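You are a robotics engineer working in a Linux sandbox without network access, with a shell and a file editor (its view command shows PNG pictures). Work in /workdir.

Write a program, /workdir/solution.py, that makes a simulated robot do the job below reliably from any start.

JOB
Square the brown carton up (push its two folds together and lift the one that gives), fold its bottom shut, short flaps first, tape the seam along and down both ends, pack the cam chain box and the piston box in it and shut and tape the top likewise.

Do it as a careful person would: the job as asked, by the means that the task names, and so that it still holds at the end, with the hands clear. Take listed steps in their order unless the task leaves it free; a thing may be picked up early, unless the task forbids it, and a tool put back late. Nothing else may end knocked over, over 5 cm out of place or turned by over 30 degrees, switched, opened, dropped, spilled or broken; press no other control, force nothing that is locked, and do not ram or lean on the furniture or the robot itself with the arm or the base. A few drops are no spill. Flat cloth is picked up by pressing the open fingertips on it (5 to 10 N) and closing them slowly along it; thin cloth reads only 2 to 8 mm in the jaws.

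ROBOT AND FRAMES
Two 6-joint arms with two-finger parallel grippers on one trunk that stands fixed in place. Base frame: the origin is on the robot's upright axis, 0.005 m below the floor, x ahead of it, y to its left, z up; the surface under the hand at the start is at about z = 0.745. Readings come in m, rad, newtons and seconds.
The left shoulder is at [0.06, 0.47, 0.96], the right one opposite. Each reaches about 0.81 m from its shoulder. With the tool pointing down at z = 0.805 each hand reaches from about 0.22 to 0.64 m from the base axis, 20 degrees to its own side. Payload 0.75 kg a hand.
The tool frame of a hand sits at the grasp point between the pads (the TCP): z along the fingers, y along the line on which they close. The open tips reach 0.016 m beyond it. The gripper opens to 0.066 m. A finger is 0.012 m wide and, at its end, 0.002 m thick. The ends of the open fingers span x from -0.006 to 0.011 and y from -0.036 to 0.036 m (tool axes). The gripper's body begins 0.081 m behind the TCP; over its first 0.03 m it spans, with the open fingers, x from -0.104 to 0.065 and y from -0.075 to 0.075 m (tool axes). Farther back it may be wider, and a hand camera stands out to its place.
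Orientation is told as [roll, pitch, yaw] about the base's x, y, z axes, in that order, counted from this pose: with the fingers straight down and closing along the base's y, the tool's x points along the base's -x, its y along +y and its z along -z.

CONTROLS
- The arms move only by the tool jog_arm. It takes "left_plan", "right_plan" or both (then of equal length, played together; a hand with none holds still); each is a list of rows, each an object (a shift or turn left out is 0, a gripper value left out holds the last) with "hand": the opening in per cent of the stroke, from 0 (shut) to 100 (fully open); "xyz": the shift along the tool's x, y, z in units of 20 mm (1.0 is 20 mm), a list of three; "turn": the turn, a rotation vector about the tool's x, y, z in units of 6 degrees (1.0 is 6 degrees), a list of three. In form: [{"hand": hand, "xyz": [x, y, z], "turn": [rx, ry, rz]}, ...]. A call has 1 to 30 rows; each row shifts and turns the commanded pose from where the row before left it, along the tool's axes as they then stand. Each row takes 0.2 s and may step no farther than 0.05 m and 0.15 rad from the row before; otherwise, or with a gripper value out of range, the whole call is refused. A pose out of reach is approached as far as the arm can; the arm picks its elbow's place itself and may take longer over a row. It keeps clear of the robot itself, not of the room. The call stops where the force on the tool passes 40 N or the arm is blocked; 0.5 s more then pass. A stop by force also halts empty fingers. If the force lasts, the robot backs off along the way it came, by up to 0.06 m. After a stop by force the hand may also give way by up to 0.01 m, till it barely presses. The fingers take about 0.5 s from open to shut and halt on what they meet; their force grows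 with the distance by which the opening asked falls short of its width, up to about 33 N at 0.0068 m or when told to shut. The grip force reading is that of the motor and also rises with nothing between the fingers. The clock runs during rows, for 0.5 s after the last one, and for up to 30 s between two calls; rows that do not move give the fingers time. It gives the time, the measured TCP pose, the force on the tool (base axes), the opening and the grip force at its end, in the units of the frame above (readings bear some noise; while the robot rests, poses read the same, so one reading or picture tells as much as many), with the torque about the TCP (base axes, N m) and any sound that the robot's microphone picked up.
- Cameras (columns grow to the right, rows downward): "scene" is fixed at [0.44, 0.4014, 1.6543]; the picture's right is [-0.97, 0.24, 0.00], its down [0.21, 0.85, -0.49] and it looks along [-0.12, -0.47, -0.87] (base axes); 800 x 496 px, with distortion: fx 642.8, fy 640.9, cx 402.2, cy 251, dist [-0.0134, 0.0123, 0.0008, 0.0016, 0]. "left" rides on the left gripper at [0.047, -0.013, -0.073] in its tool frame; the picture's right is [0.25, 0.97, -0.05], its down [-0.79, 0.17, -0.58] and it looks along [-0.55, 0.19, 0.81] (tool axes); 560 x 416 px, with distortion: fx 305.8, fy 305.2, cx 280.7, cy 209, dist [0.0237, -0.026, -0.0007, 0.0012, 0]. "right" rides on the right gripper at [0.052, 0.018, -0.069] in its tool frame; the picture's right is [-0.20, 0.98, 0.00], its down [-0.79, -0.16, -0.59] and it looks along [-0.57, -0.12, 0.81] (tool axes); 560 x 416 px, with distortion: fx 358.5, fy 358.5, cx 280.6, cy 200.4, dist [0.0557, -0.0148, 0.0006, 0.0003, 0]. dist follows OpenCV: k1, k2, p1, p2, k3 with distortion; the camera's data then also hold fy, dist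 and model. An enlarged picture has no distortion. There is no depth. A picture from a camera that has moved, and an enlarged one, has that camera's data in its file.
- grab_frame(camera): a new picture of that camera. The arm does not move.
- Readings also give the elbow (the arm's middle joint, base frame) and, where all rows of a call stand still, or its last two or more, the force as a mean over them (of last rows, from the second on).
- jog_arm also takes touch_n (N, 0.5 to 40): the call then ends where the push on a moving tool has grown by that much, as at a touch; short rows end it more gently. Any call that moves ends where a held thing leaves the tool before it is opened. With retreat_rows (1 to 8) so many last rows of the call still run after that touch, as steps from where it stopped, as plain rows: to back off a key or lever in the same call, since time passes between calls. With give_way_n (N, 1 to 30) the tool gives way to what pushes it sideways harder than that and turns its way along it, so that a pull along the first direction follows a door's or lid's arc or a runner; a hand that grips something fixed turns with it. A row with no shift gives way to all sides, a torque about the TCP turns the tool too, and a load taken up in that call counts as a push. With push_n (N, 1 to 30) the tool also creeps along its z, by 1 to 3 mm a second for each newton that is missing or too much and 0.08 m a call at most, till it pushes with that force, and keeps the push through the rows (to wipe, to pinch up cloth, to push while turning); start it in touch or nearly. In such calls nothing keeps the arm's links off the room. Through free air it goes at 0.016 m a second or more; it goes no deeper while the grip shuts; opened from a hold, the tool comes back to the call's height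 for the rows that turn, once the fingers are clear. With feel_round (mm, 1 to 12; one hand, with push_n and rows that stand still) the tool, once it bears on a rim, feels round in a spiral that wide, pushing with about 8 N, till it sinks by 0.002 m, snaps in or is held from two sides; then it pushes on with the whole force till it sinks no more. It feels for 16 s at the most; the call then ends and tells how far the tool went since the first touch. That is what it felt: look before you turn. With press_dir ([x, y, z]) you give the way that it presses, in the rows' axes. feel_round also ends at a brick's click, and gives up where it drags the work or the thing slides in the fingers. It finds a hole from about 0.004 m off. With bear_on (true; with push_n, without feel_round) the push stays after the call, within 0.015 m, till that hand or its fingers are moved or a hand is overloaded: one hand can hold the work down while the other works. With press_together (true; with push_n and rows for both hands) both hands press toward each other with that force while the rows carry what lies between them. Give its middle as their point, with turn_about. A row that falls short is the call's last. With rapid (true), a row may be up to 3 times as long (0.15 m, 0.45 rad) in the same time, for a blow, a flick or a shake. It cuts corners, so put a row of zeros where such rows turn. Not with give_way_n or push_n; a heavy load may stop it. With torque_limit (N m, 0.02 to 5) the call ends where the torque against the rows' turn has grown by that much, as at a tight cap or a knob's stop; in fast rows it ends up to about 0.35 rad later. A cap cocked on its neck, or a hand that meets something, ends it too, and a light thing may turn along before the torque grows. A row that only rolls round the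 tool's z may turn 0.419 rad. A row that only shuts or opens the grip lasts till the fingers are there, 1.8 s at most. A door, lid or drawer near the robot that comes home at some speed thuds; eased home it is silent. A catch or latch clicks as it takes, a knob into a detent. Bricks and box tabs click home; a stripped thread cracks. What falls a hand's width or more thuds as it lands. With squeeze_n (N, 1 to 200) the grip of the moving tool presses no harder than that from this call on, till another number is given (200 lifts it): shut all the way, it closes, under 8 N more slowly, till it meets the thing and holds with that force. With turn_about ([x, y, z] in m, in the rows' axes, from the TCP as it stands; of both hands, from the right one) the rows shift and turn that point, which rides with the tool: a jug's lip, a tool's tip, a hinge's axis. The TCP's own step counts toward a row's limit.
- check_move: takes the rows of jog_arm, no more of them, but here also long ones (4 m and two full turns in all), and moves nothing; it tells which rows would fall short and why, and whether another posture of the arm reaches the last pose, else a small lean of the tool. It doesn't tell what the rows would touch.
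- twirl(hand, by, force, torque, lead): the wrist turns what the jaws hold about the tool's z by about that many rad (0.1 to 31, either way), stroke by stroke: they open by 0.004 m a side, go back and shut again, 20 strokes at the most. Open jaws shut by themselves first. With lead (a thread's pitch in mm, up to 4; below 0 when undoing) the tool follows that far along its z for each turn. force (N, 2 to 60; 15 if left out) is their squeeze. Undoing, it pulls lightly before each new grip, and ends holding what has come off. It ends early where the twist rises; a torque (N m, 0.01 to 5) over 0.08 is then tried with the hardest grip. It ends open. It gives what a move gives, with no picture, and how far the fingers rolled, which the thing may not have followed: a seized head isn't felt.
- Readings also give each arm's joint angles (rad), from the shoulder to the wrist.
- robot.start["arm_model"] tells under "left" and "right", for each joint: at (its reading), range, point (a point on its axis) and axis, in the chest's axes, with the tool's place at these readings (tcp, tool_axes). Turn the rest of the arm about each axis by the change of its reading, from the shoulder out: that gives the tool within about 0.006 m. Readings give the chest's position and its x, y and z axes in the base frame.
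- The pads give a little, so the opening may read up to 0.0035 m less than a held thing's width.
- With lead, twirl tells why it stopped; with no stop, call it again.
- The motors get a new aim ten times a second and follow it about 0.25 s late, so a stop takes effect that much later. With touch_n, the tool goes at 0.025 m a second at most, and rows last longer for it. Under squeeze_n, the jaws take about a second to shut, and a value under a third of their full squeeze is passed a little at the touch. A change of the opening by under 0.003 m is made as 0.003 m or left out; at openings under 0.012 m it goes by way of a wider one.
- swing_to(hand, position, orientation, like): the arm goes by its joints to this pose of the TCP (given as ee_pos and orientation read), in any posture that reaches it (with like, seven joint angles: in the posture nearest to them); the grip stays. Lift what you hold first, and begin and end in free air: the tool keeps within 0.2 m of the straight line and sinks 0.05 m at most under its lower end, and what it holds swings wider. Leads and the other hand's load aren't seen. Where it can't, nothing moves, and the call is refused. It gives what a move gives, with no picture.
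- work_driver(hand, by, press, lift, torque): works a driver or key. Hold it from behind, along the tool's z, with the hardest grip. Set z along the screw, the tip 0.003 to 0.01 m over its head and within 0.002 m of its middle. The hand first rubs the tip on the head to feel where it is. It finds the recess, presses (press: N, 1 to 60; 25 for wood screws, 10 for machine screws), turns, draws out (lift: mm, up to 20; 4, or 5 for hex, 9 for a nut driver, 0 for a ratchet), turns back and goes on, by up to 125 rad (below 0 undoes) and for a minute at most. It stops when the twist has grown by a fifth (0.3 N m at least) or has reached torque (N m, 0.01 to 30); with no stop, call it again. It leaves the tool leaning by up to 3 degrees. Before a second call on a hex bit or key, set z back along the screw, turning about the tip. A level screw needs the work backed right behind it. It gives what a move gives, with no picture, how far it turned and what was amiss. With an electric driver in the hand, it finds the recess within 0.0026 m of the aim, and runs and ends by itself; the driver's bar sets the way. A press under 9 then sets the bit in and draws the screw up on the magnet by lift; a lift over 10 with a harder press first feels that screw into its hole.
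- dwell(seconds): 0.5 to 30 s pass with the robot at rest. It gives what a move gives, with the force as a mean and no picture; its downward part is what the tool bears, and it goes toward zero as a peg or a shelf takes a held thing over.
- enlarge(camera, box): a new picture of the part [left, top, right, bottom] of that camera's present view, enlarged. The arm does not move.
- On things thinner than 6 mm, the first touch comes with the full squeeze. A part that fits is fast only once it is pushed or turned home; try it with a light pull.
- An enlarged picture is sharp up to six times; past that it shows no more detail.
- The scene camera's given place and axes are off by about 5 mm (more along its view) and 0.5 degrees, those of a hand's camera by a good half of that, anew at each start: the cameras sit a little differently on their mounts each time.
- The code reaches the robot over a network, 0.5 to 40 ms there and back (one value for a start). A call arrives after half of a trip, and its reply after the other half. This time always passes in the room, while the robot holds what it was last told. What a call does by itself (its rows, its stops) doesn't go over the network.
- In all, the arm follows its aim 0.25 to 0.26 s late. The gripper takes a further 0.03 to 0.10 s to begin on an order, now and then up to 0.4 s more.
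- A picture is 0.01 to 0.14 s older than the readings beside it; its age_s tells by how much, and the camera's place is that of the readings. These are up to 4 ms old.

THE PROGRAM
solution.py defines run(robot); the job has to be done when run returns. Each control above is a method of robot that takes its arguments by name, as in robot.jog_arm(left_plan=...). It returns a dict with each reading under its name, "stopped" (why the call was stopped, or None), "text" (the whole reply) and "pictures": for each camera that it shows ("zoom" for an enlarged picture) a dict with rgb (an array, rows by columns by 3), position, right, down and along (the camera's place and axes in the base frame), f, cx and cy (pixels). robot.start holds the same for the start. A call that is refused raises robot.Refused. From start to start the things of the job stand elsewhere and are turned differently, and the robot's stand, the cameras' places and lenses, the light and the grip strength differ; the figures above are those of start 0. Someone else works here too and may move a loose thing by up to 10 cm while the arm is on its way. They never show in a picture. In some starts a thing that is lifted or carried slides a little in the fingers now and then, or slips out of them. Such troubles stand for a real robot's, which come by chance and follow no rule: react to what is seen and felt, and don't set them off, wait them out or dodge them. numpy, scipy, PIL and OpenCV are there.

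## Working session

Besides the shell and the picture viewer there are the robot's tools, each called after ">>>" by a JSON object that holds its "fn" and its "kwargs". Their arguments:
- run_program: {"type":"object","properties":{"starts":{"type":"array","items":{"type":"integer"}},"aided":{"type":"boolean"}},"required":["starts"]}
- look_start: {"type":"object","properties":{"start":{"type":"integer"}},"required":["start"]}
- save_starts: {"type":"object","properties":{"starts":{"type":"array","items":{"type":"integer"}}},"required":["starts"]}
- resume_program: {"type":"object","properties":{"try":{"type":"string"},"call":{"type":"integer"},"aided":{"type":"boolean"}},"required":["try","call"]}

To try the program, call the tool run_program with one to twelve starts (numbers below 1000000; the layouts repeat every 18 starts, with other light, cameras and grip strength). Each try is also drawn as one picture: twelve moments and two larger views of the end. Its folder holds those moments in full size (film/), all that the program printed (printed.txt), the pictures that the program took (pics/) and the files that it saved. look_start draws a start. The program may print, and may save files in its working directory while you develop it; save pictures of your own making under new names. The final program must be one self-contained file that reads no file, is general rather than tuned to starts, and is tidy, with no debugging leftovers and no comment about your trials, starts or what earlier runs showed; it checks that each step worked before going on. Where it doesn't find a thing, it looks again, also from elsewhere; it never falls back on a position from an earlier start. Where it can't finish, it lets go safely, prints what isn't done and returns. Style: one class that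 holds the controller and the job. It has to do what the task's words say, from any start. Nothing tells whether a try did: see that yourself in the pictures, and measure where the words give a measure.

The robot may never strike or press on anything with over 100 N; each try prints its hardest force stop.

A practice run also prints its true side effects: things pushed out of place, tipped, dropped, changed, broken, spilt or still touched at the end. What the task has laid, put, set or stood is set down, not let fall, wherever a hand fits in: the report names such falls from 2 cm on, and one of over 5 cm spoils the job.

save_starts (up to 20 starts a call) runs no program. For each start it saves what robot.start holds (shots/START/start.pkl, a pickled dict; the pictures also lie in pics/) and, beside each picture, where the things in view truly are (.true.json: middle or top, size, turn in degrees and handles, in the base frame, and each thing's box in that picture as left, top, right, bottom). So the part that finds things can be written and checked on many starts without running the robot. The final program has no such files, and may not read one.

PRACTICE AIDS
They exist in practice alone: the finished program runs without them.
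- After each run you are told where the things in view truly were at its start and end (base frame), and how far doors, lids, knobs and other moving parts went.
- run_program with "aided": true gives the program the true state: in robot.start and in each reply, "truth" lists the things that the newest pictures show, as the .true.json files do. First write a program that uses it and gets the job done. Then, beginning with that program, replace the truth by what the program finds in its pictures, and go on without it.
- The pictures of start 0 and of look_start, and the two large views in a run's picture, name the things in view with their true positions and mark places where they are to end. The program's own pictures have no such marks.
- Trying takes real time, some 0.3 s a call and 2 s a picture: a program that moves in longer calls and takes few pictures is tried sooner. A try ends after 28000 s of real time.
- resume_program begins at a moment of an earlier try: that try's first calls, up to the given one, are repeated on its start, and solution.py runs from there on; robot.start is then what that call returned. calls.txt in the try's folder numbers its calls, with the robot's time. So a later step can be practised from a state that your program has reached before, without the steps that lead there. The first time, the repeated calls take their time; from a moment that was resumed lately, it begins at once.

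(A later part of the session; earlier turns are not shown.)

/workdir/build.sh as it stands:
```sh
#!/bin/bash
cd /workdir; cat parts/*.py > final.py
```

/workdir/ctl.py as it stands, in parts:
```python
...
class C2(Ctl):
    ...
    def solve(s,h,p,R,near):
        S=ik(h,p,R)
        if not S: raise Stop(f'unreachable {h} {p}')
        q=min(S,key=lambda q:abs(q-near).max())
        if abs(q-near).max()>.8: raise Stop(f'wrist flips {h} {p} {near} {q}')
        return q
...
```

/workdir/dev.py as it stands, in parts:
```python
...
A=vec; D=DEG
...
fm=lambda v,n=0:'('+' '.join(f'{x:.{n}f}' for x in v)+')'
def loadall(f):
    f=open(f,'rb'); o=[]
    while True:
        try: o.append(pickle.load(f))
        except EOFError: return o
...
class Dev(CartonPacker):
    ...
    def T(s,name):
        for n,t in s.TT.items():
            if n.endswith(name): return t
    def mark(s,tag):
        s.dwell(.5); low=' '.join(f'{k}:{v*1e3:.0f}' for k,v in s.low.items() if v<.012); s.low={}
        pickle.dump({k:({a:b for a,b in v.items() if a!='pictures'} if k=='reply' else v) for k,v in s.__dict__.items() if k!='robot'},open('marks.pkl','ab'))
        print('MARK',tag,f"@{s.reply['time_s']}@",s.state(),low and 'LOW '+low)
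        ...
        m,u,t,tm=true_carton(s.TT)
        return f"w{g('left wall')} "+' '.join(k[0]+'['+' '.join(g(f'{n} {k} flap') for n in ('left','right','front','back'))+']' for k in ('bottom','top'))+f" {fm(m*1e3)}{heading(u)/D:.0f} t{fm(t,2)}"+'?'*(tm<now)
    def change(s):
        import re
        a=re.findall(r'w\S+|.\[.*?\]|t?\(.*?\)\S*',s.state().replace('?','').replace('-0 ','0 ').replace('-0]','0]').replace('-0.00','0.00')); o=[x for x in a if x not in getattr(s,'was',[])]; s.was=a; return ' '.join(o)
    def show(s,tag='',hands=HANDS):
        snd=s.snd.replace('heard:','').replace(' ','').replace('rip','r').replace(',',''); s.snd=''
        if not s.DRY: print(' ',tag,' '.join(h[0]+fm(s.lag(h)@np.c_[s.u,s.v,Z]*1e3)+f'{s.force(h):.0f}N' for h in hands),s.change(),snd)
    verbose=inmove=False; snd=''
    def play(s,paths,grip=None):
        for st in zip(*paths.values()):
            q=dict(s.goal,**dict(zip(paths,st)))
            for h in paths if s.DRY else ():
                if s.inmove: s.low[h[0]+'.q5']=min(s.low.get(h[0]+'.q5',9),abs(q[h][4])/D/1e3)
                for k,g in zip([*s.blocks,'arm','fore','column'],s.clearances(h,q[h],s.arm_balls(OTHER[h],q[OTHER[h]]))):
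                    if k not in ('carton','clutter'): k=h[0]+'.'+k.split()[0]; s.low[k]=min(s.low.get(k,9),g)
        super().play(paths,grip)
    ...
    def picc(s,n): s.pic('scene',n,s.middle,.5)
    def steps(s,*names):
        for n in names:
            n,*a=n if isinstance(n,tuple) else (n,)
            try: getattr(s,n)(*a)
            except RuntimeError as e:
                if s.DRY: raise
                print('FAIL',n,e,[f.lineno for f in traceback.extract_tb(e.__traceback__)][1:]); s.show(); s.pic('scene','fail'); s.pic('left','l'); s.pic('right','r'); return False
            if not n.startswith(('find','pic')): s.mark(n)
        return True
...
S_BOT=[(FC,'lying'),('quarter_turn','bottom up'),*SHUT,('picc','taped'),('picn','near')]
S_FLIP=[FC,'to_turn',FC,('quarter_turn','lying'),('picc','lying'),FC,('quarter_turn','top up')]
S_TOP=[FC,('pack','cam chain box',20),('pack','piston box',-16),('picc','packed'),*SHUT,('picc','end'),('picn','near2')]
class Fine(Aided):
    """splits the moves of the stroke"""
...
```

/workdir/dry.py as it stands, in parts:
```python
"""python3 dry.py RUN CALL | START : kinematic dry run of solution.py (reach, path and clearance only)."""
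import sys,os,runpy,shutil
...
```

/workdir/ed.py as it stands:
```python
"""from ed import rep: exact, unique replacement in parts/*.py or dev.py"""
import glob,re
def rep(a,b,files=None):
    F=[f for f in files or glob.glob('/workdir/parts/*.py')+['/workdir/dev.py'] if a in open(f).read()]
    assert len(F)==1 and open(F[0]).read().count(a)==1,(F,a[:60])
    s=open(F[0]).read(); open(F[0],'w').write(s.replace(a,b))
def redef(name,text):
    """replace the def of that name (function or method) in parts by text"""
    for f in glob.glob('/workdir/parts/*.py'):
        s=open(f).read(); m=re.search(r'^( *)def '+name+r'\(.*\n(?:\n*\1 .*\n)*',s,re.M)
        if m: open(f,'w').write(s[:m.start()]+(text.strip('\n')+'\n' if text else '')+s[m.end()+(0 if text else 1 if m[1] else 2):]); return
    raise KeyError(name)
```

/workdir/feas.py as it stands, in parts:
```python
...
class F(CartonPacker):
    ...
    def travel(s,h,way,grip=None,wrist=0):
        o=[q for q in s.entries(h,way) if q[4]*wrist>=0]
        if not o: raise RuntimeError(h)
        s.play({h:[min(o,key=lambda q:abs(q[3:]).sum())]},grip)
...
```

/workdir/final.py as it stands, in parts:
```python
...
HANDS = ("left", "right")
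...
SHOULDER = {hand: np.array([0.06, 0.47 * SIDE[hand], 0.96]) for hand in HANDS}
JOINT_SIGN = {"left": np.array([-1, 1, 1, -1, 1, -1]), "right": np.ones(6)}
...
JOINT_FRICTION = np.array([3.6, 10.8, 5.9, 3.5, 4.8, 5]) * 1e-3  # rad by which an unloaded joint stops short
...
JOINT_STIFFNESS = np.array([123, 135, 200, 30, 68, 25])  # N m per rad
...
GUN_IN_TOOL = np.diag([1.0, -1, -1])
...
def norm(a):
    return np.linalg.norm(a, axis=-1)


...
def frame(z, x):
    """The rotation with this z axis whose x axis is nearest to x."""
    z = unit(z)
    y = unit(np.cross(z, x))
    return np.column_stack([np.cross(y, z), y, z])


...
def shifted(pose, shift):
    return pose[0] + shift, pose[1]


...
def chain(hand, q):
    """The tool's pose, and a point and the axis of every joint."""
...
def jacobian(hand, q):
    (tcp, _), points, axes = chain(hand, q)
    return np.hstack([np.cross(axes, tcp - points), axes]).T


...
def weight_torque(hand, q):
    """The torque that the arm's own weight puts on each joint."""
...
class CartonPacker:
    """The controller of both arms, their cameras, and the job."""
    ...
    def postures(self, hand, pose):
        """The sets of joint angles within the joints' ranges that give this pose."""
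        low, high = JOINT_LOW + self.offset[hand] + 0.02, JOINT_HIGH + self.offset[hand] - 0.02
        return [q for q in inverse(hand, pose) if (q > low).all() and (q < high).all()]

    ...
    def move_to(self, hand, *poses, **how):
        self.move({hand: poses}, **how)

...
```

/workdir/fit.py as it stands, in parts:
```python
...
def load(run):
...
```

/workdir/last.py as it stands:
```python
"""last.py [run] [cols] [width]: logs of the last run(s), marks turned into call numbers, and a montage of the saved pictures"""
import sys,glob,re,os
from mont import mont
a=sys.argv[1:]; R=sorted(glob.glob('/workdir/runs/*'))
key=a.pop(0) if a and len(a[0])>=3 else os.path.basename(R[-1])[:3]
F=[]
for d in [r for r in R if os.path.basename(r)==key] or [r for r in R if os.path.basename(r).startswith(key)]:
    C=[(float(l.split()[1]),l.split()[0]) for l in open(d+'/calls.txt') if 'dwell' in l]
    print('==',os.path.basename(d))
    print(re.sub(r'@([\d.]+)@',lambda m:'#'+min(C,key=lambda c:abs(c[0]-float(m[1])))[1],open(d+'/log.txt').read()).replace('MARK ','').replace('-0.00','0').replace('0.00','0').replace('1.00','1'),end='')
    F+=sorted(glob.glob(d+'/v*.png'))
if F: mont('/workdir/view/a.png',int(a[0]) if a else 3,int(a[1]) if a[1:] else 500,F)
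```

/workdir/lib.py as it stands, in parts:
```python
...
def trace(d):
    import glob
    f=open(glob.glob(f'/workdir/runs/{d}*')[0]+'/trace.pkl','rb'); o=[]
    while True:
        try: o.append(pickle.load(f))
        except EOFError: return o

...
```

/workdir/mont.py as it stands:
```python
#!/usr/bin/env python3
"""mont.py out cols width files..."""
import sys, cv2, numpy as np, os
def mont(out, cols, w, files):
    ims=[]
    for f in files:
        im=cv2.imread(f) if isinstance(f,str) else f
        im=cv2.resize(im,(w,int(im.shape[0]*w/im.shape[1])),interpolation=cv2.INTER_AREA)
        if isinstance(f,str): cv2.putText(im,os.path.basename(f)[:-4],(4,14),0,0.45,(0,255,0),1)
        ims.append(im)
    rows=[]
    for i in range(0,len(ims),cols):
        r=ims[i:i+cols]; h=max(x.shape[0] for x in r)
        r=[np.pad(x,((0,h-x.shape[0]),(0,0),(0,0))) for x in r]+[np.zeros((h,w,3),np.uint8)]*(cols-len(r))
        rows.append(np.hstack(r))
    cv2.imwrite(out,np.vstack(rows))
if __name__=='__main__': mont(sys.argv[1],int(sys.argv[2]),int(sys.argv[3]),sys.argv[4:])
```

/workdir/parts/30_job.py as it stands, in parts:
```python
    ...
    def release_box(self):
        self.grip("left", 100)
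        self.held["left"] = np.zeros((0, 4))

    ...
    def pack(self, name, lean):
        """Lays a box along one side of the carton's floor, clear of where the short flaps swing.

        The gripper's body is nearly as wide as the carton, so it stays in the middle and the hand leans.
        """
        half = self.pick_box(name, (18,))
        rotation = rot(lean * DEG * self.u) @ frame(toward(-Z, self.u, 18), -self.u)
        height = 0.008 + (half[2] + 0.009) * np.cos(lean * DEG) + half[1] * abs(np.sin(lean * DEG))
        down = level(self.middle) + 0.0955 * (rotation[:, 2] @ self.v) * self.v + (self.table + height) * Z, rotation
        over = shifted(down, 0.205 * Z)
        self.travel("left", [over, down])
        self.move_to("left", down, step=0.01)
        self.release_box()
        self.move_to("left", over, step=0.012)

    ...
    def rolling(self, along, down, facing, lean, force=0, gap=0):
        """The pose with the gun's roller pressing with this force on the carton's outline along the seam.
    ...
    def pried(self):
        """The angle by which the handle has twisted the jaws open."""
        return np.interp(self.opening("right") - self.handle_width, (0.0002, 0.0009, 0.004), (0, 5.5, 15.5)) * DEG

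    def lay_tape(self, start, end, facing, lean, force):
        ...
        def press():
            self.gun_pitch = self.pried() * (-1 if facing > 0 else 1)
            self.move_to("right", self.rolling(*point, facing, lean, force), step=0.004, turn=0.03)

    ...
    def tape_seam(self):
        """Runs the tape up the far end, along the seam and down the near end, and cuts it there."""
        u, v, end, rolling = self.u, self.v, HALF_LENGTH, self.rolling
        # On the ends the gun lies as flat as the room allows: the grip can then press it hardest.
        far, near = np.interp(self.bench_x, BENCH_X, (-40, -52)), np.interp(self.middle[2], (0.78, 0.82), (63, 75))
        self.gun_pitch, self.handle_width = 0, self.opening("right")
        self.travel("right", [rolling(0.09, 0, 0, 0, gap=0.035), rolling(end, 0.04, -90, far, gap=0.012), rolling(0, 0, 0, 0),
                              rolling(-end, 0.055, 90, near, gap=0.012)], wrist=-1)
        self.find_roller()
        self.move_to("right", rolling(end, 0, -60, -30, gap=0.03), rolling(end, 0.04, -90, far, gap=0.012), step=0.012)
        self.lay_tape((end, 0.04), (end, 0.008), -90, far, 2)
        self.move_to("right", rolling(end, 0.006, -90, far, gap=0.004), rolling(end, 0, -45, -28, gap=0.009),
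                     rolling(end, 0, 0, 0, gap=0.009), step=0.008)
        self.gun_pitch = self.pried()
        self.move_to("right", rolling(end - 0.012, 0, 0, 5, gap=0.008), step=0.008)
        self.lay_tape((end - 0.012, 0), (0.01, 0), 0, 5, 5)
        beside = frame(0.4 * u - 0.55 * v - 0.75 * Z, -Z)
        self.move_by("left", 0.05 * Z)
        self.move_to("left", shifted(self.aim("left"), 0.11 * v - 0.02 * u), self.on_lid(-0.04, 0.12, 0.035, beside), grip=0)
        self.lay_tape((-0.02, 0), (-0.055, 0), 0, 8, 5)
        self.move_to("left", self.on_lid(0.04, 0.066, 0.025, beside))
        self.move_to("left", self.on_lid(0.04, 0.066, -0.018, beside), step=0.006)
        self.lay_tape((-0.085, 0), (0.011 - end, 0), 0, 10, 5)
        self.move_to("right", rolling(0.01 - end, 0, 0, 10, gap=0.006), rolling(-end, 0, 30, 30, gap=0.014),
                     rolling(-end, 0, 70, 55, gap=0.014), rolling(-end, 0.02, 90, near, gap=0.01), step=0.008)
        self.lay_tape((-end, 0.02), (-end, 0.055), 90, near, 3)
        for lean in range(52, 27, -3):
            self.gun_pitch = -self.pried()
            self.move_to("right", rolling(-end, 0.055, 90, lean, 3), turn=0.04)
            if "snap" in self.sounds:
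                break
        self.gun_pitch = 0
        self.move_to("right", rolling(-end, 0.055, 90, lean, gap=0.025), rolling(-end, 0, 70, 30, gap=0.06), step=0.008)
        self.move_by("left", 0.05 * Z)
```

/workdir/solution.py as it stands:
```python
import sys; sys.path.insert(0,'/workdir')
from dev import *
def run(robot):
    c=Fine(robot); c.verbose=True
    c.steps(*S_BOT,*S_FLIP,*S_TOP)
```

View /workdir/runs/050_start14/film.png

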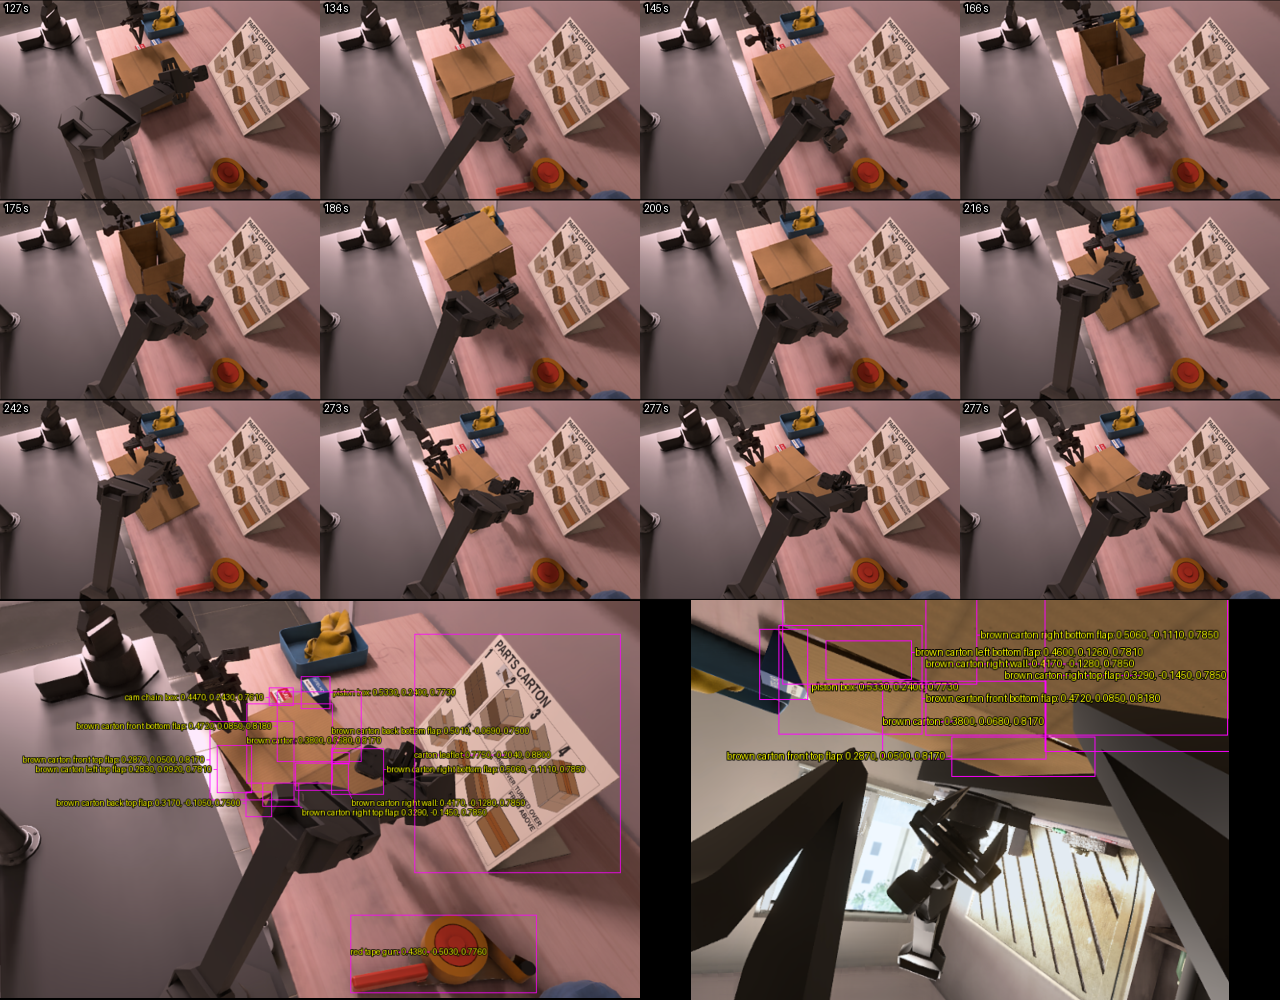

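```bash
cd /workdir && python3 - <<'E'
from ed import *
rep("""    def steps(s,*names):
        for n in names:
            n,*a=n if isinstance(n,tuple) else (n,)
""","""    done=()
    def steps(s,*names):
        names=[n if isinstance(n,tuple) else (n,) for n in names]
        if s.done: names=names[[i for i,n in enumerate(names) if n[0]==s.done[-1]][s.done.count(s.done[-1])-1]+1:]
        for n,*a in names:
""")
rep("if not n.startswith(('find','pic')): s.mark(n)","if not n.startswith(('find','pic')): s.done+=(n,); s.mark(n)")
open('solution.py','w').write("""import sys; sys.path.insert(0,'/workdir')
from dev import *
def run(robot):
    c=Fine(robot); c.verbose=True; c.done=c.done or ('quarter_turn',)
    c.steps(*S_BOT,*S_FLIP,*S_TOP)
""")
E
python3 dry.py 049 71; grep MARK /tmp/dry_start14/log.txt | cut -d' ' -f2 | tr '\n' ' '
```

```text
 take_gun  r.table:1 r.gun:-30; tape_seam  r.arm:9 l.arm:7; put_gun_back  r.table:-19 r.gun:-26; pack  l.table:-8 l.piston:11 l.cam:4; pack  l.table:-5 l.piston:3; take_gun  r.table:1 r.gun:-30; tape_seam  r.deck:10 r.arm:-10 l.arm:1; put_gun_back  r.table:-19 r.gun:-26;dry ok
fold_short_flaps to_work fold_long_flaps take_gun tape_seam put_gun_back to_turn quarter_turn quarter_turn pack pack fold_short_flaps to_work fold_long_flaps take_gun tape_seam put_gun_back 
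```

>>> {"fn": "resume_program", "kwargs": {"try": "049_start14", "call": 71, "aided": true}}

```text
start 14: the program ran to its end; ended at 400 s after 76 calls; force stops 1, the hardest at 40 N; side effects: parts carton back bottom is still touched; carton gun is still touched; picture: runs/051_start14/film.png
truly, at the start (base frame, m): brown carton middle [0.39, -0.14, 0.749], turned -87.0 degrees; cam chain box middle [0.37, 0.198, 0.761], turned -102.0 degrees; brown carton inside top [0.346, -0.142, 0.836], turned -87.0 degrees; piston box middle [0.479, 0.224, 0.773], turned -32.0 degrees; brown carton left wall middle [0.389, -0.105, 0.756], turned to 2.0 degrees (shut 90.0, open 0.0); brown carton left bottom flap middle [0.299, -0.109, 0.756], turned to 0.0 degrees (shut 90.0, open 0.0); brown carton front bottom flap middle [0.297, -0.145, 0.749], turned to 0.0 degrees (shut 90.0, open 0.0); brown carton left top flap middle [0.479, -0.101, 0.756], turned to 0.0 degrees (shut 90.0, open 0.0); brown carton front top flap middle [0.484, -0.136, 0.749], turned to 0.0 degrees (shut 90.0, open 0.0); brown carton back wall middle [0.398, -0.31, 0.759], turned to 178.0 degrees (shut 90.0, open 0.0); brown carton back bottom flap middle [0.305, -0.314, 0.759], turned to 0.0 degrees (shut 90.0, open 0.0); brown carton back top flap middle [0.492, -0.306, 0.759], turned to 0.0 degrees (shut 90.0, open 0.0); brown carton right wall middle [0.4, -0.345, 0.752], turned to 2.0 degrees (shut 90.0, open 0.0); brown carton right bottom flap middle [0.31, -0.349, 0.752], turned to -0.0 degrees (shut 90.0, open 0.0); brown carton right top flap middle [0.49, -0.341, 0.752], turned to -0.0 degrees (shut 90.0, open 0.0); red tape gun middle [0.438, -0.503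, 0.776], turned -14.0 degrees
truly, at the end (base frame, m): brown carton middle [0.309, -0.096, 0.884], turned -49.0 degrees; cam chain box middle [0.447, 0.243, 0.761], turned -90.0 degrees; brown carton inside top [0.374, -0.039, 0.928], turned -49.0 degrees; piston box middle [0.533, 0.24, 0.773], turned -90.0 degrees; brown carton back bottom flap middle [0.411, -0.015, 0.934], turned to 90.3 degrees (shut 90.0, open 0.0); brown carton back wall middle [0.444, 0.013, 0.884], turned to 92.3 degrees (shut 90.0, open 0.0); brown carton right bottom flap middle [0.429, -0.1, 0.93], turned to 90.3 degrees (shut 90.0, open 0.0); red tape gun middle [0.207, 0.158, 0.989], turned -50.0 degrees; brown carton front bottom flap middle [0.341, -0.068, 0.934], turned to 90.2 degrees (shut 90.0, open 0.0); brown carton right wall middle [0.457, -0.133, 0.884], turned to 87.7 degrees (shut 90.0, open 0.0); brown carton left bottom flap middle [0.323, 0.016, 0.93], turned to 90.2 degrees (shut 90.0, open 0.0); brown carton right top flap middle [0.456, -0.133, 0.794], turned to 0.0 degrees (shut 90.0, open 0.0); brown carton front top flap middle [0.31, -0.095, 0.79], turned to 2.1 degrees (shut 90.0, open 0.0); carton leaflet middle [0.775, -0.204, 0.88], turned -101.0 degrees
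truly, parts that move: brown carton left wall turns from 90 (shut) to 0 (open) degrees: 2 at the start, 2 to 88.4 on the way, 87.7 at the end; brown carton left bottom flap turns from 90 (shut) to 0 (open) degrees: 0 at the start, 0 to 147 on the way, 90.2 at the end; brown carton front bottom flap turns from 90 (shut) to 0 (open) degrees: 0 at the start, 0 to 90.3 on the way, 90.2 at the end; brown carton left top flap turns from 90 (shut) to 0 (open) degrees: 0 at the start, 0 to 0 on the way, -0 at the end; brown carton front top flap turns from 90 (shut) to 0 (open) degrees: 0 at the start, 0 to 3.6 on the way, 2.1 at the end; brown carton back wall turns from 90 (shut) to 0 (open) degrees: 178 at the start, 91.6 to 178 on the way, 92.3 at the end; brown carton back bottom flap turns from 90 (shut) to 0 (open) degrees: 0 at the start, 0 to 90.3 on the way, 90.3 at the end; brown carton back top flap turns from 90 (shut) to 0 (open) degrees: 0 at the start, -1.7 to 1.2 on the way, -0.4 at the end
```

```bash
cd /workdir && python3 last.py
```

```text
== 051_start14
from 049_start14
  621 l(5 -1 6)9N r(-5 -1 4)11N b[145 148 0 0] t[0 0 2 -1] (400 2 884)-87 
  623 l(-1 -1 3)9N r(-1 1 1)8N b[90 90 0 0] t[0 0 2 0] (400 1 884)-87 
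fold_short_flaps #81 w88 b[90 90 0 0] t[0 -0 2 -0] (400 1 884)-87 t(0 0 -1) 
  567 r(10 7 -3)22N l(-8 5 -2)24N t[0 0 1 0] (398 0 885)-85 t(0 0.01 -1) 
  568 r(12 10 -2)10N l(1 -1 9)17N t[0 0 2 0] (376 -46 884)-50 t(0 0 -1) 
  569 r(0 1 0)9N l(-1 1 2)9N (374 -41 884)-49 
to_work #91 w88 b[90 90 0 0] t[-0 0 2 -0] (374 -41 884)-49 t(0 0 -1) 
  634 l(2 4 9)14N r(1 2 7)9N b[90 90 90 85] t[0 0 4 -2] (374 -42 884)-49 
  637 l(-0 1 2)9N b[90 90 90 51] t[0 0 3 -1] (376 -42 884)-49 
  638 l(-1 -0 3)17N  
  639 l(0 -1 -1)8N  
  640 l(5 -4 21)18N b[90 90 90 90] t[0 0 1 1] (378 -40 884)-49 
  641 r(2 -1 -1)16N  
fold_long_flaps #105 w88 b[90 90 90 90] t[-0 0 1 1] (378 -40 884)-49 t(0 0 -1) 
  663 r(-1 -3 -0)7N  
  667 r(1 -1 4)9N  
take_gun #115 w88 b[90 90 90 90] t[-0 0 1 1] (378 -40 884)-49 t(0 0 -1) 
   grasp (58 -14 -5) -0.1 -16.0 
   1 (150 1 -39) b-49 d-0.1 x58 s-0 T-0.29 o21.8   r(1 -1 3)3N  
   2 (137 -2 -42) b-49 d0.4 x59 s-1 T-0.54 o21.8   r(5 -3 2)22N  
   3 (136 -3 -43) b-48 d0.5 x59 s-1 T-0.62 o21.8   r(6 -3 3)15N  r
   4 (137 -3 -46) b-48 d1.1 x59 s-0 T-0.77 o21.8   r(8 -4 3)12N  
   5 (137 -2 -19) b-47 d2.1 x58 s-0 T-0.71 o21.9   r(7 -1 -1)17N  rr
   6 (124 1 21) b0 d0.4 x58 s1 T0.04 o21.8   r(-0 0 0)14N  
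   7 (111 -0 17) b5 d0.4 x59 s0 T0.08 o21.8   r(-1 0 -3)18N  
   8 (111 2 10) b5 d0.2 x58 s-0 T0.13 o21.8   r(-2 -2 18)13N  r
   9 (111 3 11) b5 d-0.3 x58 s-0 T0.14 o21.8   r(-1 -3 21)8N t[0 0 2 0] (376 -41 884)-49 
   10 (83 4 11) b6 d-0.0 x58 s-0 T0 o21.8   r(2 -2 21)12N  r
   11 (49 4 11) b6 d-0.1 x58 s-0 T-0.08 o21.8   r(3 -1 21)12N  rr
   12 (16 4 11) b6 d0.2 x58 s-0 T-0.04 o21.8   r(4 -1 21)12N  rr
  749 l(-1 -3 2)9N  
  750 l(-1 1 -2)19N  
   13 (-19 5 11) b8 d-0.3 x58 s0 T0.10 o21.8   r(3 -1 17)13N  r
   14 (-18 3 11) b8 d-0.2 x58 s-0 T0.11 o21.8   r(3 -1 21)13N  
   15 (-52 3 11) b8 d-0.2 x58 s-0 T-0.06 o21.8   r(4 -2 21)13N  rr
  752 l(-1 -1 -1)30N  
  753 l(2 -3 21)23N  
   16 (-83 3 11) b10 d-0.2 x58 s-0 T-0.06 o21.8   r(3 -2 18)14N  r
   17 (-84 2 11) b10 d-0.3 x58 s-1 T-0.18 o21.8   r(2 -3 21)12N  r
   18 (-109 3 11) b10 d-0.2 x58 s-0 T-0.16 o21.8   r(4 -1 22)14N  r
   19 (-152 1 10) b55 d0.1 x55 s-0 T0.29 o21.8   r(0 -1 1)23N (376 -42 884)-49 
   20 (-151 3 -14) b75 d0.1 x54 s0 T0.37 o21.8   r(-2 -1 4)24N  
FAIL tape_seam a move was stopped (stopped in row 5 (right hand): the force on the tool passed its limit at 40 N (the readings are from after the stop); the commanded pose is now the measured one) [757, 719, 714, 339, 63, 336, 137, 61, 303]
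   l(-0 -0 0)7N r(-0 -0 -0)8N  
```

```bash
cd /workdir && tail -4 runs/051_start14/calls.txt; ls runs/051_start14 runs/051_start14/film; cat > /tmp/t.py <<'E'
import sys; sys.path.insert(0,'/workdir')
from dev import *
m=loadall('/workdir/runs/051_start14/marks.pkl')[-1]
class Rb: start=m['reply']
s=CartonPacker(Rb); s.__dict__.update(m)
s.gun_in_hand=A(.058,-.014,-.005),GUN_IN_TOOL
for a in [(.1235,.04,-90,-49,3),(.11,0,0,5,5),(0,0,0,5,5),(-.11,0,0,10,5),(-.1235,.02,90,75,0),(-.1235,.02,90,75,3),(-.1235,.055,90,75,3),(-.1235,.02,90,63,3),(-.1235,.055,90,44,3)]:
    p=s.rolling(*a); q=[q for q in s.postures('right',p) if q[4]<0][0]; (tcp,R),pts,ax=chain('right',q)
    Jw=np.hstack([np.cross(ax,pts[3]-pts),ax]).T; Mi=np.linalg.inv(Jw.T)[:3]
    fr=JOINT_FRICTION*JOINT_STIFFNESS+.2*abs(weight_torque('right',q)+jacobian('right',q).T@A(0,0,-2.6,0,0,0))
    print(a,fm(q/D),f'r{norm(pts[3]-SHOULDER["right"]):.3f}',fm(fr,1),fm(norm((Mi*fr).T)),fm(R[:,2],2))
E
python3 /tmp/t.py
```

```text
144 400.1 s swing_to
145 400.2 s grab_frame
146 400.2 s grab_frame
147 400.3 s grab_frame
runs/051_start14:
calls.txt
film
film.png
log.txt
marks.pkl
pics
printed.txt
solution.py
v00_roller.png
v01_fail.png
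v02_l.png
v03_r.png

runs/051_start14/film:
00_165s.png
01_174s.png
02_218s.png
03_231s.png
04_246s.png
05_275s.png
06_300s.png
07_334s.png
08_357s.png
09_379s.png
10_400s.png
11_400s.png
(0.1235, 0.04, -90, -49, 3) (11 23 113 -41 -53 78) r0.384 (0.4 3.0 2.0 0.2 0.5 0.1) (1 10 9 1 2 0) (0.74 0.68 -0.00)
(0.11, 0, 0, 5, 5) (39 -1 114 -7 -21 1) r0.378 (0.4 2.7 2.2 0.1 0.6 0.1) (1 9 9 1 2 1) (0.75 0.66 -0.05)
(0, 0, 0, 5, 5) (57 2 111 39 -26 -41) r0.389 (0.4 2.8 2.2 0.2 0.5 0.1) (1 9 9 1 2 1) (0.75 0.66 -0.04)
(-0.11, 0, 0, 10, 5) (75 11 98 67 -38 -70) r0.439 (0.4 3.0 2.2 0.2 0.4 0.1) (1 10 10 1 1 1) (0.75 0.66 -0.04)
(-0.1235, 0.02, 90, 75, 0) (94 48 63 74 -56 -139) r0.545 (0.4 3.6 2.1 0.3 0.4 0.2) (1 15 16 1 1 1) (0.75 0.66 -0.00)
(-0.1235, 0.02, 90, 75, 3) (93 48 63 74 -56 -140) r0.544 (0.4 3.6 2.1 0.3 0.4 0.2) (1 15 16 1 1 1) (0.76 0.65 0.00)
(-0.1235, 0.055, 90, 75, 3) (93 52 64 72 -57 -136) r0.543 (0.4 3.6 2.1 0.3 0.5 0.2) (1 15 16 1 1 1) (0.76 0.64 -0.00)
(-0.1235, 0.02, 90, 63, 3) (92 42 69 74 -55 -130) r0.531 (0.4 3.5 2.1 0.3 0.4 0.2) (1 14 15 1 1 1) (0.76 0.65 0.00)
(-0.1235, 0.055, 90, 44, 3) (88 34 81 69 -53 -105) r0.496 (0.4 3.4 2.1 0.3 0.5 0.1) (1 12 12 1 1 1) (0.76 0.65 0.00)
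```

View /workdir/view/a.png

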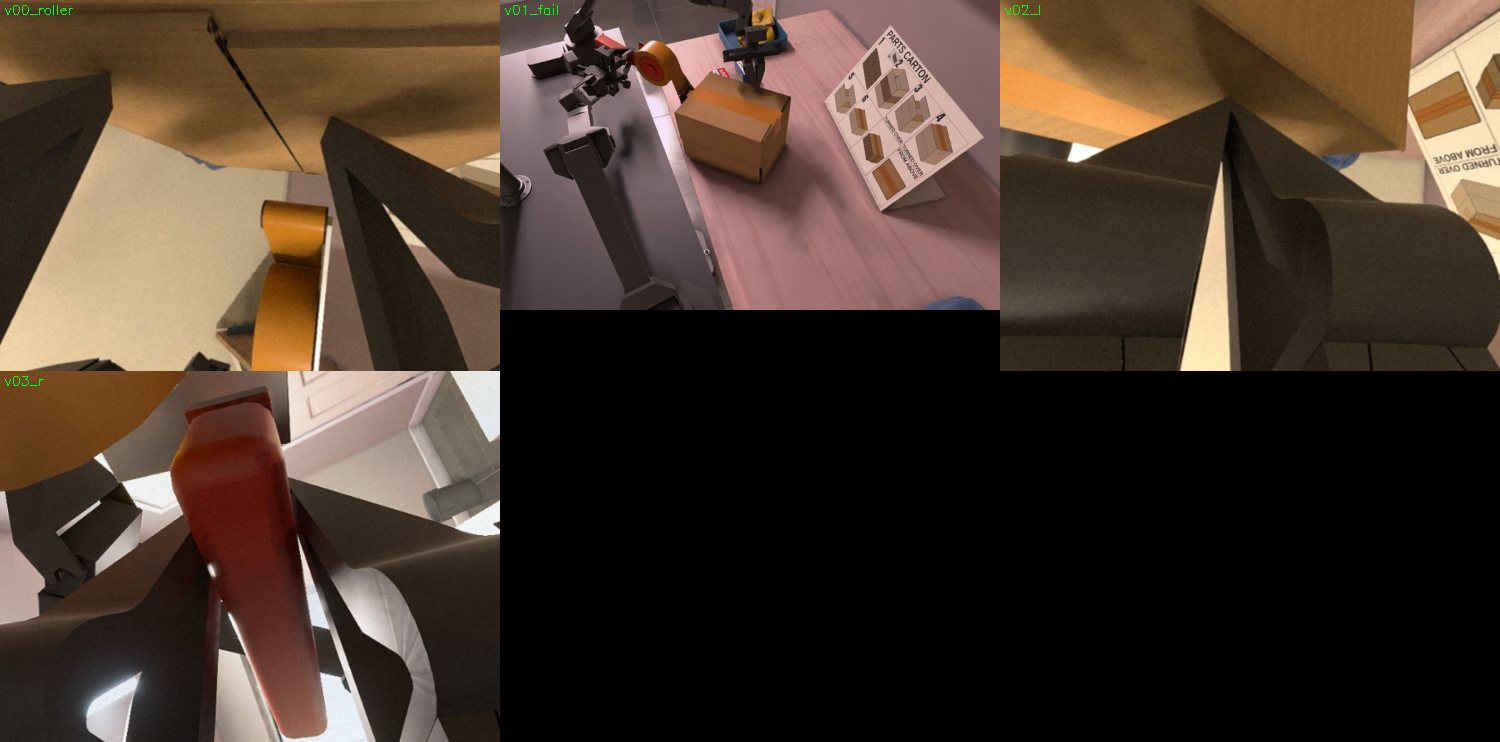

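```bash
cd /workdir && ls runs/*/tr2.pkl runs/*/trace.pkl | tr '\n' ' '; python3 - <<'E'
from dev import *
d=loadall(sorted(glob.glob('runs/*/tr2.pkl'))[-1]); print(len(d),type(d[0]), d[0].keys() if isinstance(d[0],dict) else [type(x) for x in d[0]])
d=loadall('runs/011_start14/trace.pkl'); print(len(d),type(d[0]), d[0].keys() if isinstance(d[0],dict) else [type(x) for x in d[0]])
E
cat idf.py | head -40
```

```text
runs/008_start14/trace.pkl runs/009_start14/trace.pkl runs/010_start14/trace.pkl runs/011_start14/trace.pkl runs/012_start14/trace.pkl runs/013_start14/trace.pkl runs/014_start14/trace.pkl runs/015_start12/trace.pkl runs/015_start14/trace.pkl runs/015_start5/trace.pkl runs/016_start14/tr2.pkl runs/017_start14/tr2.pkl runs/018_start14/tr2.pkl runs/019_start14/tr2.pkl runs/020_start14/tr2.pkl runs/021_start14/tr2.pkl runs/022_start14/tr2.pkl runs/023_start14/tr2.pkl runs/024_start14/tr2.pkl runs/025_start14/tr2.pkl runs/026_start14/tr2.pkl runs/027_start14/tr2.pkl runs/028_start14/tr2.pkl runs/029_start14/tr2.pkl runs/030_start14/tr2.pkl runs/031_start14/tr2.pkl runs/032_start14/tr2.pkl runs/033_start14/tr2.pkl runs/034_start14/tr2.pkl runs/035_start14/tr2.pkl runs/036_start14/tr2.pkl runs/037_start14/tr2.pkl runs/038_start14/tr2.pkl runs/039_start14/tr2.pkl 36 <class 'tuple'> [<class 'dict'>, <class 'dict'>]
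112 <class 'tuple'> [<class 'dict'>, <class 'dict'>, <class 'dict'>]
from lib import *
from scipy.optimize import least_squares
T=trace('011'); st=pickle.load(open('shots/14/start.pkl','rb'))
def grav(h,q):
    p,R,pts,ax=fk(h,q,True); s,e,w=pts[0],pts[2],pts[3]
    ms=[(1,.8,s+(e-s)*.69),(2,.32,e+(w-e)*.35),(3,.41,e+(w-e)*.84),(4,.115,w+R[:,2]*.047),(5,.6,w+R@A(-.025,0,.11))]
    return np.array([sum(a@np.cross(c-o,-9.81*m*Z) for k,m,c in ms if k>=j) for j,(o,a) in enumerate(zip(pts,ax))])
for h in SH:
  pose=lambda r:(A(*r[h+'_ee_pos']),from_rpy(r[h+'_orientation']))
  p0,Rs=pose(st); rows=[]
  for cmd,r,kw in T:
    if h+'_mean force' not in r: continue
    q=min(ik(h,*pose(r)),key=lambda a:abs(a-q6(h,r[h+'_joint angles'])).sum()); p,R,pts,ax=fk(h,q,True)
    J=np.array([np.r_[np.cross(a,pts[-1]-o),a] for o,a in zip(pts,ax)]).T
    rows.append((q,Rs.T@(cmd[h][0]-p0),Rs.T@cmd[h][1],J.T@np.r_[r[h+'_mean force'],r[h+'_ft_torque']],grav(h,q)))
  tau=np.array([r[3] for r in rows]); G=np.array([r[4] for r in rows])
  def E(x):
    Rc=rv(x[3:6])@R0
    return np.array([q-min(ik(h,p0+x[:3]+Rc@dp,Rc@dR),key=lambda a:abs(a-q).sum()) for q,dp,dR,_,_ in rows])
  f=lambda x:np.r_[(E(x)-tau*x[6:12]-G*x[12:18]).ravel(),x[12:18]*.01]
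  o=least_squares(f,np.zeros(18)); x=o.x
  print(h,'dp',x[:3]*1e3,'drot',x[3:6]*1e3,'\nK',1/x[6:12],'sag mrad/Nm',x[12:18]*1e3,'\nres',o.fun[:-6].reshape(-1,6).std(0)*1e3)
  e=E(x); print(np.percentile(e*1e3,[3,20,50,80,97],axis=0).round(1), G.mean(0),G.std(0))
```

```bash
cd /workdir && cat > /tmp/t.py <<'E'
import sys; sys.path.insert(0,'/workdir')
from dev import *
T=loadall('/workdir/runs/011_start14/trace.pkl'); rows=[]
for h in HANDS:
  prev=None
  for cmd,r,kw in T:
    if h+'_wrist_force' not in r: continue
    q=np.delete(r[h+'_joint angles'],2)*JOINT_SIGN[h]; (tcp,R),pts,ax=chain(h,q); Jw=np.hstack([np.cross(ax,pts[3]-pts),ax]).T
    tau=Jw.T@np.r_[r[h+'_wrist_force'],r[h+'_ft_torque']]
    if prev is not None: rows.append(np.r_[norm(pts[3]-SHOULDER[h]),(q-prev)[1:3],tau[1:3],weight_torque(h,q)[1:3],norm(r[h+'_wrist_force'])])
    prev=q
R=np.array(rows)
for j in (0,1):
  for sg in (1,-1):
    for lo,hi in ((0,.4),(.4,.47),(.47,.53),(.53,.62)):
      k=(R[:,1+j]*sg>.02)&(R[:,0]>lo)&(R[:,0]<=hi)
      if k.sum(): print(j+2,sg,lo,k.sum(),'tau %.2f sd %.2f G %.2f F %.0f max %.0f'%(R[k,3+j].mean(),R[k,3+j].std(),R[k,5+j].mean(),R[k,7].mean(),R[k,7].max()))
E
python3 /tmp/t.py; grep -h "" runs/04[3-8]*/log.txt | grep -oE "[lr]\(-?[0-2] -?[0-2] -?[0-3]\)(2[4-9]|3.)N" | sort | uniq -c | wc -l;  grep -h "" runs/04[678]*/log.txt | grep -E "^ +[0-9]+ \(-1[345]" | cut -c1-100 | head -50
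```

```text
2 1 0 21 tau -1.22 sd 0.23 G 2.96 F 10 max 13
2 1 0.4 12 tau -1.51 sd 0.36 G 4.76 F 13 max 16
2 1 0.47 6 tau -1.54 sd 0.36 G 6.03 F 18 max 20
2 -1 0 18 tau 2.06 sd 0.38 G 2.30 F 12 max 14
2 -1 0.4 6 tau 2.67 sd 0.18 G 4.51 F 15 max 17
2 -1 0.47 4 tau 2.96 sd 0.39 G 5.51 F 10 max 18
3 1 0 30 tau -1.67 sd 0.28 G 3.30 F 10 max 14
3 1 0.4 10 tau -1.75 sd 0.22 G 3.27 F 13 max 18
3 1 0.47 5 tau -1.43 sd 0.48 G 3.29 F 17 max 21
3 -1 0 18 tau 2.20 sd 0.20 G 3.31 F 12 max 14
3 -1 0.4 10 tau 2.29 sd 0.17 G 3.18 F 14 max 16
3 -1 0.47 11 tau 2.19 sd 0.12 G 3.40 F 15 max 20
8
```

```bash
cd /workdir && python3 - <<'E'
from ed import *
rep("""                if s.inmove: s.low""","""                dq=q[h]-s.prev.get(h,q[h]); s.prev[h]=q[h]; (tcp,R),pts,ax=chain(h,q[h]); G=weight_torque(h,q[h])+jacobian(h,q[h]).T@A(0,0,-9.81*s.load[h][0],0,0,0)
                tau=np.clip(dq/.001,-1,1)*(A(.4,1.3,1.25,.1,.3,.1)+.19*abs(G))*(1-.22*np.sign(dq*G)); k=f'{h[0]}.F'+'tm'[s.inmove]
                s.low[k]=min(s.low.get(k,9),(40-norm(np.linalg.solve(np.hstack([np.cross(ax,pts[3]-pts),ax])[:3,:3],tau[:3])))/1e3)
                if s.inmove: s.low""")
rep("verbose=inmove=False;","prev={}; verbose=inmove=False;")
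rep("""            self.move_to("right", self.rolling(*point, facing, lean, force), step=0.004, turn=0.03)""",
"""            self.move_to("right", self.rolling(*point, facing, lean + np.sign(facing) * force, force), step=0.004, turn=0.03)""")
rep("(-40, -52)), np.interp(self.middle[2], (0.78, 0.82), (63, 75))","(-37, -49)), np.interp(self.middle[2], (0.78, 0.82), (60, 70))")
rep("rolling(-end, 0, 70, 55, gap=0.014), rolling(-end, 0.02, 90, near, gap=0.01)","rolling(-end, 0, 70, 45, gap=0.012), rolling(-end, 0.016, 90, near - 8, gap=0.008)")
rep("""        for lean in range(52, 27, -3):
            self.gun_pitch = -self.pried()
            self.move_to("right", rolling(-end, 0.055, 90, lean, 3), turn=0.04)""",
"""        self.move_to("right", rolling(-end, 0.055, 90, near, gap=0.003), rolling(-end, 0.055, 90, 54, gap=0.003), turn=0.03)
        for lean in range(50, 27, -3):
            self.gun_pitch = -self.pried()
            self.move_to("right", rolling(-end, 0.055, 90, lean, 3), step=0.004, turn=0.03)""")
E
python3 dry.py 049 71
```

```text
 fold_long_flaps  l.Ft:10; take_gun  r.table:1 r.gun:-30; tape_seam  r.arm:9 r.Fm:11 l.Fm:-1 l.arm:7; put_gun_back  r.table:-19 r.gun:-26; to_turn  l.Ft:2; pack  l.table:-8 l.piston:11 l.cam:4; pack  l.Ft:-13 l.table:-5 l.piston:3 l.Fm:-10; fold_short_flaps  l.Ft:-4; take_gun  r.table:1 r.gun:-30; tape_seam  r.deck:10 r.arm:-10 r.Fm:3 l.Fm:8 l.arm:1; put_gun_back  r.Ft:11 r.table:-19 r.gun:-26;dry ok
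```

```bash
cd /workdir && python3 - <<'E'
from ed import *
rep("beside = frame(0.4 * u - 0.55 * v - 0.75 * Z, -Z)","beside = frame(0.55 * u - 0.55 * v - 0.63 * Z, -Z)")
rep("""        over = shifted(down, 0.205 * Z)
        self.travel("left", [over, down])
        self.move_to("left", down, step=0.01)
        self.release_box()
        self.move_to("left", over, step=0.012)""","""        way = [(down[0] + 0.21 * Z - 0.02 * self.u, rot(-22 * DEG * self.v) @ rotation), shifted(down, 0.06 * Z - 0.005 * self.u), down]
        self.travel("left", way)
        self.move_to("left", *way[1:], step=0.01)
        self.release_box()
        self.move_to("left", *way[1::-1], step=0.012)""")
E
python3 dry.py 049 71
```

```text
 fold_long_flaps  l.Ft:10; take_gun  r.table:1 r.gun:-30; tape_seam  r.Fm:11; put_gun_back  r.table:-19 r.gun:-26; pack  l.table:-8 l.piston:11 l.cam:4; pack  l.table:-5 l.piston:3; take_gun  r.table:1 r.gun:-30; tape_seam  r.deck:10 r.arm:-6 r.Fm:3 l.arm:2; put_gun_back  r.Ft:11 r.table:-19 r.gun:-26;dry ok
```

>>> {"fn": "resume_program", "kwargs": {"try": "051_start14", "call": 115, "aided": true}}

```text
start 14: the program ran to its end; ended at 565 s after 95 calls; force stops 1, the hardest at 45 N; side effects: parts carton left top is still touched; picture: runs/052_start14/film.png
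truly, at the start (base frame, m): brown carton middle [0.39, -0.14, 0.749], turned -87.0 degrees; cam chain box middle [0.37, 0.198, 0.761], turned -102.0 degrees; brown carton inside top [0.346, -0.142, 0.836], turned -87.0 degrees; piston box middle [0.479, 0.224, 0.773], turned -32.0 degrees; brown carton left wall middle [0.389, -0.105, 0.756], turned to 2.0 degrees (shut 90.0, open 0.0); brown carton left bottom flap middle [0.299, -0.109, 0.756], turned to 0.0 degrees (shut 90.0, open 0.0); brown carton front bottom flap middle [0.297, -0.145, 0.749], turned to 0.0 degrees (shut 90.0, open 0.0); brown carton left top flap middle [0.479, -0.101, 0.756], turned to 0.0 degrees (shut 90.0, open 0.0); brown carton front top flap middle [0.484, -0.136, 0.749], turned to 0.0 degrees (shut 90.0, open 0.0); brown carton back wall middle [0.398, -0.31, 0.759], turned to 178.0 degrees (shut 90.0, open 0.0); brown carton back bottom flap middle [0.305, -0.314, 0.759], turned to 0.0 degrees (shut 90.0, open 0.0); brown carton back top flap middle [0.492, -0.306, 0.759], turned to 0.0 degrees (shut 90.0, open 0.0); brown carton right wall middle [0.4, -0.345, 0.752], turned to 2.0 degrees (shut 90.0, open 0.0); brown carton right bottom flap middle [0.31, -0.349, 0.752], turned to -0.0 degrees (shut 90.0, open 0.0); brown carton right top flap middle [0.49, -0.341, 0.752], turned to -0.0 degrees (shut 90.0, open 0.0); red tape gun middle [0.438, -0.503, 0.776], turned -14.0 degrees
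truly, at the end (base frame, m): brown carton middle [0.477, 0.004, 0.8], turned -90.0 degrees; piston box middle [0.533, 0.24, 0.773], turned -90.0 degrees; brown carton left top flap middle [0.389, 0.121, 0.89], turned to 1.3 degrees (shut 90.0, open 0.0); brown carton right top flap middle [0.391, -0.122, 0.89], turned to 0.1 degrees (shut 90.0, open 0.0); brown carton right wall middle [0.391, -0.122, 0.8], turned to 87.8 degrees (shut 90.0, open 0.0); brown carton left wall middle [0.389, 0.122, 0.8], turned to 87.8 degrees (shut 90.0, open 0.0); brown carton right bottom flap middle [0.389, -0.079, 0.753], turned to 89.9 degrees (shut 90.0, open 0.0); brown carton left bottom flap middle [0.391, 0.079, 0.753], turned to 89.9 degrees (shut 90.0, open 0.0); brown carton front top flap middle [0.478, 0.004, 0.894], turned to -1.1 degrees (shut 90.0, open 0.0); brown carton front bottom flap middle [0.434, 0.003, 0.749], turned to 90.1 degrees (shut 90.0, open 0.0); brown carton back top flap middle [0.304, -0.004, 0.894], turned to 1.1 degrees (shut 90.0, open 0.0); brown carton back wall middle [0.303, -0.004, 0.8], turned to 92.2 degrees (shut 90.0, open 0.0); brown carton back bottom flap middle [0.347, -0.003, 0.749], turned to 90.2 degrees (shut 90.0, open 0.0); carton leaflet middle [0.775, -0.204, 0.88], turned -101.0 degrees; red tape gun middle [0.442, -0.503, 0.776], turned -15.0 degrees; blue towel tub middle [0.64, 0.424, 0.775], turned -94.0 degrees
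truly, parts that move: brown carton left wall turns from 90 (shut) to 0 (open) degrees: 2 at the start, 2 to 88.4 on the way, 87.8 at the end; brown carton left bottom flap turns from 90 (shut) to 0 (open) degrees: 0 at the start, 0 to 147 on the way, 89.9 at the end; brown carton front bottom flap turns from 90 (shut) to 0 (open) degrees: 0 at the start, 0 to 90.3 on the way, 90.1 at the end; brown carton left top flap turns from 90 (shut) to 0 (open) degrees: 0 at the start, 0 to 1.3 on the way, 1.3 at the end; brown carton front top flap turns from 90 (shut) to 0 (open) degrees: 0 at the start, -2.4 to 3.6 on the way, -1.1 at the end; brown carton back wall turns from 90 (shut) to 0 (open) degrees: 178 at the start, 91.6 to 178 on the way, 92.2 at the end; brown carton back bottom flap turns from 90 (shut) to 0 (open) degrees: 0 at the start, 0 to 90.3 on the way, 90.2 at the end; brown carton back top flap turns from 90 (shut) to 0 (open) degrees: 0 at the start, -1.7 to 3.3 on the way, 1.1 at the end
```

```bash
cd /workdir && python3 last.py | sed -n '22,200p'
```

```text
  753 l(4 -4 21)16N  
   16 (-82 2 11) b10 d0.0 x58 s-1 T0.01 o21.8   r(2 -1 16)14N  r
   17 (-82 2 11) b11 d-0.0 x58 s-0 T0.03 o21.8   r(1 -2 20)12N  
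   18 (-109 3 11) b10 d-0.3 x58 s-1 T-0.17 o21.8   r(3 -1 21)13N  rr
   19 (-148 3 -1) b53 d-0.1 x56 s-1 T0.52 o21.8   r(-2 -1 3)21N  
   20 (-149 4 -10) b62 d-0.4 x55 s-1 T0.33 o21.8   r(-2 -0 4)24N  
   21 (-135 5 -14) b73 d-0.4 x55 s-1 T0.52 o21.8   r(-5 -2 4)24N  
   22 (-136 3 -17) b73 d-0.9 x54 s-1 T0.64 o21.8   r(-6 -3 5)18N  
   23 (-136 5 -18) b74 d-1.4 x55 s-2 T0.85 o21.8   r(-8 -4 4)21N (376 -42 884)-48 r
   24 (-136 7 -20) b75 d-1.9 x54 s-2 T0.71 o21.8   r(-9 -5 4)21N (376 -43 884)-48 
   25 (-137 11 -55) b76 d-2.1 x54 s-3 T0.66 o21.8   r(-9 -6 2)3N t[0 0 1 0] (376 -46 884)-47 rr
   26 (-151 13 -56) b53 d-1.6 x56 s-2 T0.23 o21.8   r(-2 1 0)27N (377 -47 884)-46 
   27 (-136 15 -53) b50 d-1.9 x56 s-2 T0.23 o21.8   r(-3 -0 0)26N  
   28 (-136 13 -53) b48 d-1.7 x56 s-2 T0.47 o21.8   r(-2 -1 0)26N  
   29 (-136 12 -53) b44 d-1.9 x57 s-2 T0.49 o21.8   r(-3 -2 0)25N  
   30 (-136 11 -53) b42 d-1.7 x56 s-3 T0.49 o21.8   r(-3 -2 -1)26N  
   31 (-137 13 -54) b38 d-1.6 x57 s-2 T0.55 o21.8   r(-5 -1 -1)25N  
   32 (-139 14 -54) b35 d-1.9 x57 s-2 T0.57 o21.8   r(-5 -2 0)25N  snap
   33 (-206 13 25) b28 d-1.8 x57 s-2 T0.14 o21.8   r(-3 -1 0)13N  
  766 l(-1 -3 2)10N  
tape_seam #156 w88 b[90 90 90 90] t[-0 0 1 0] (377 -47 884)-46 t(0 0 -1) 
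  678 r(-2 2 -1)12N  
  681 r(-1 0 0)9N  
put_gun_back #163 w88 b[90 90 90 90] t[-0 0 1 0] (377 -47 884)-46 t(0 0 -1) 
  567 r(12 -0 1)25N l(-4 -1 -6)24N (380 -46 885)-45 t(-0.01 0.01 -1) 
  568 r(10 -2 -3)12N l(-4 10 -5)10N (412 1 884)-88 t(0 0 -1) 
  569 r(-0 0 0)9N l(1 2 1)9N (412 2 884)-88 
to_turn #180 w88 b[90 90 90 90] t[-0 0 1 -0] (412 2 884)-88 t(0 0 -1) 
  567 r(10 9 -1)29N l(-9 6 -1)30N t[0 0 -2 3] (420 2 884)-87 
  568 r(9 7 4)31N l(-11 13 5)31N t[0 0 -1 1] (404 2 837)-89 t(-1 -0.02 0) 
  569 r(-0 -1 0)16N l(-0 1 0)17N (399 2 836)-88 t(-1 -0.04 0) 
quarter_turn #190 w88 b[90 90 90 90] t[-0 0 -1 1] (399 2 836)-88 t(-1 -0.04 0) 
  567 r(10 4 -1)29N l(-9 10 3)28N (406 1 837)-89 t(-1 -0.01 0) 
FAIL quarter_turn a move was stopped (stopped in row 25 (left hand): the force on the tool passed its limit at 45 N (the readings are from after the stop); the commanded pose is now the measured one) [599, 568, 66, 336, 137, 64, 303]
   l(-0 0 0)2N r(0 -1 -0)3N t[1 0 -1 1] (390 0 800)-90 t(0 0 1) 
```

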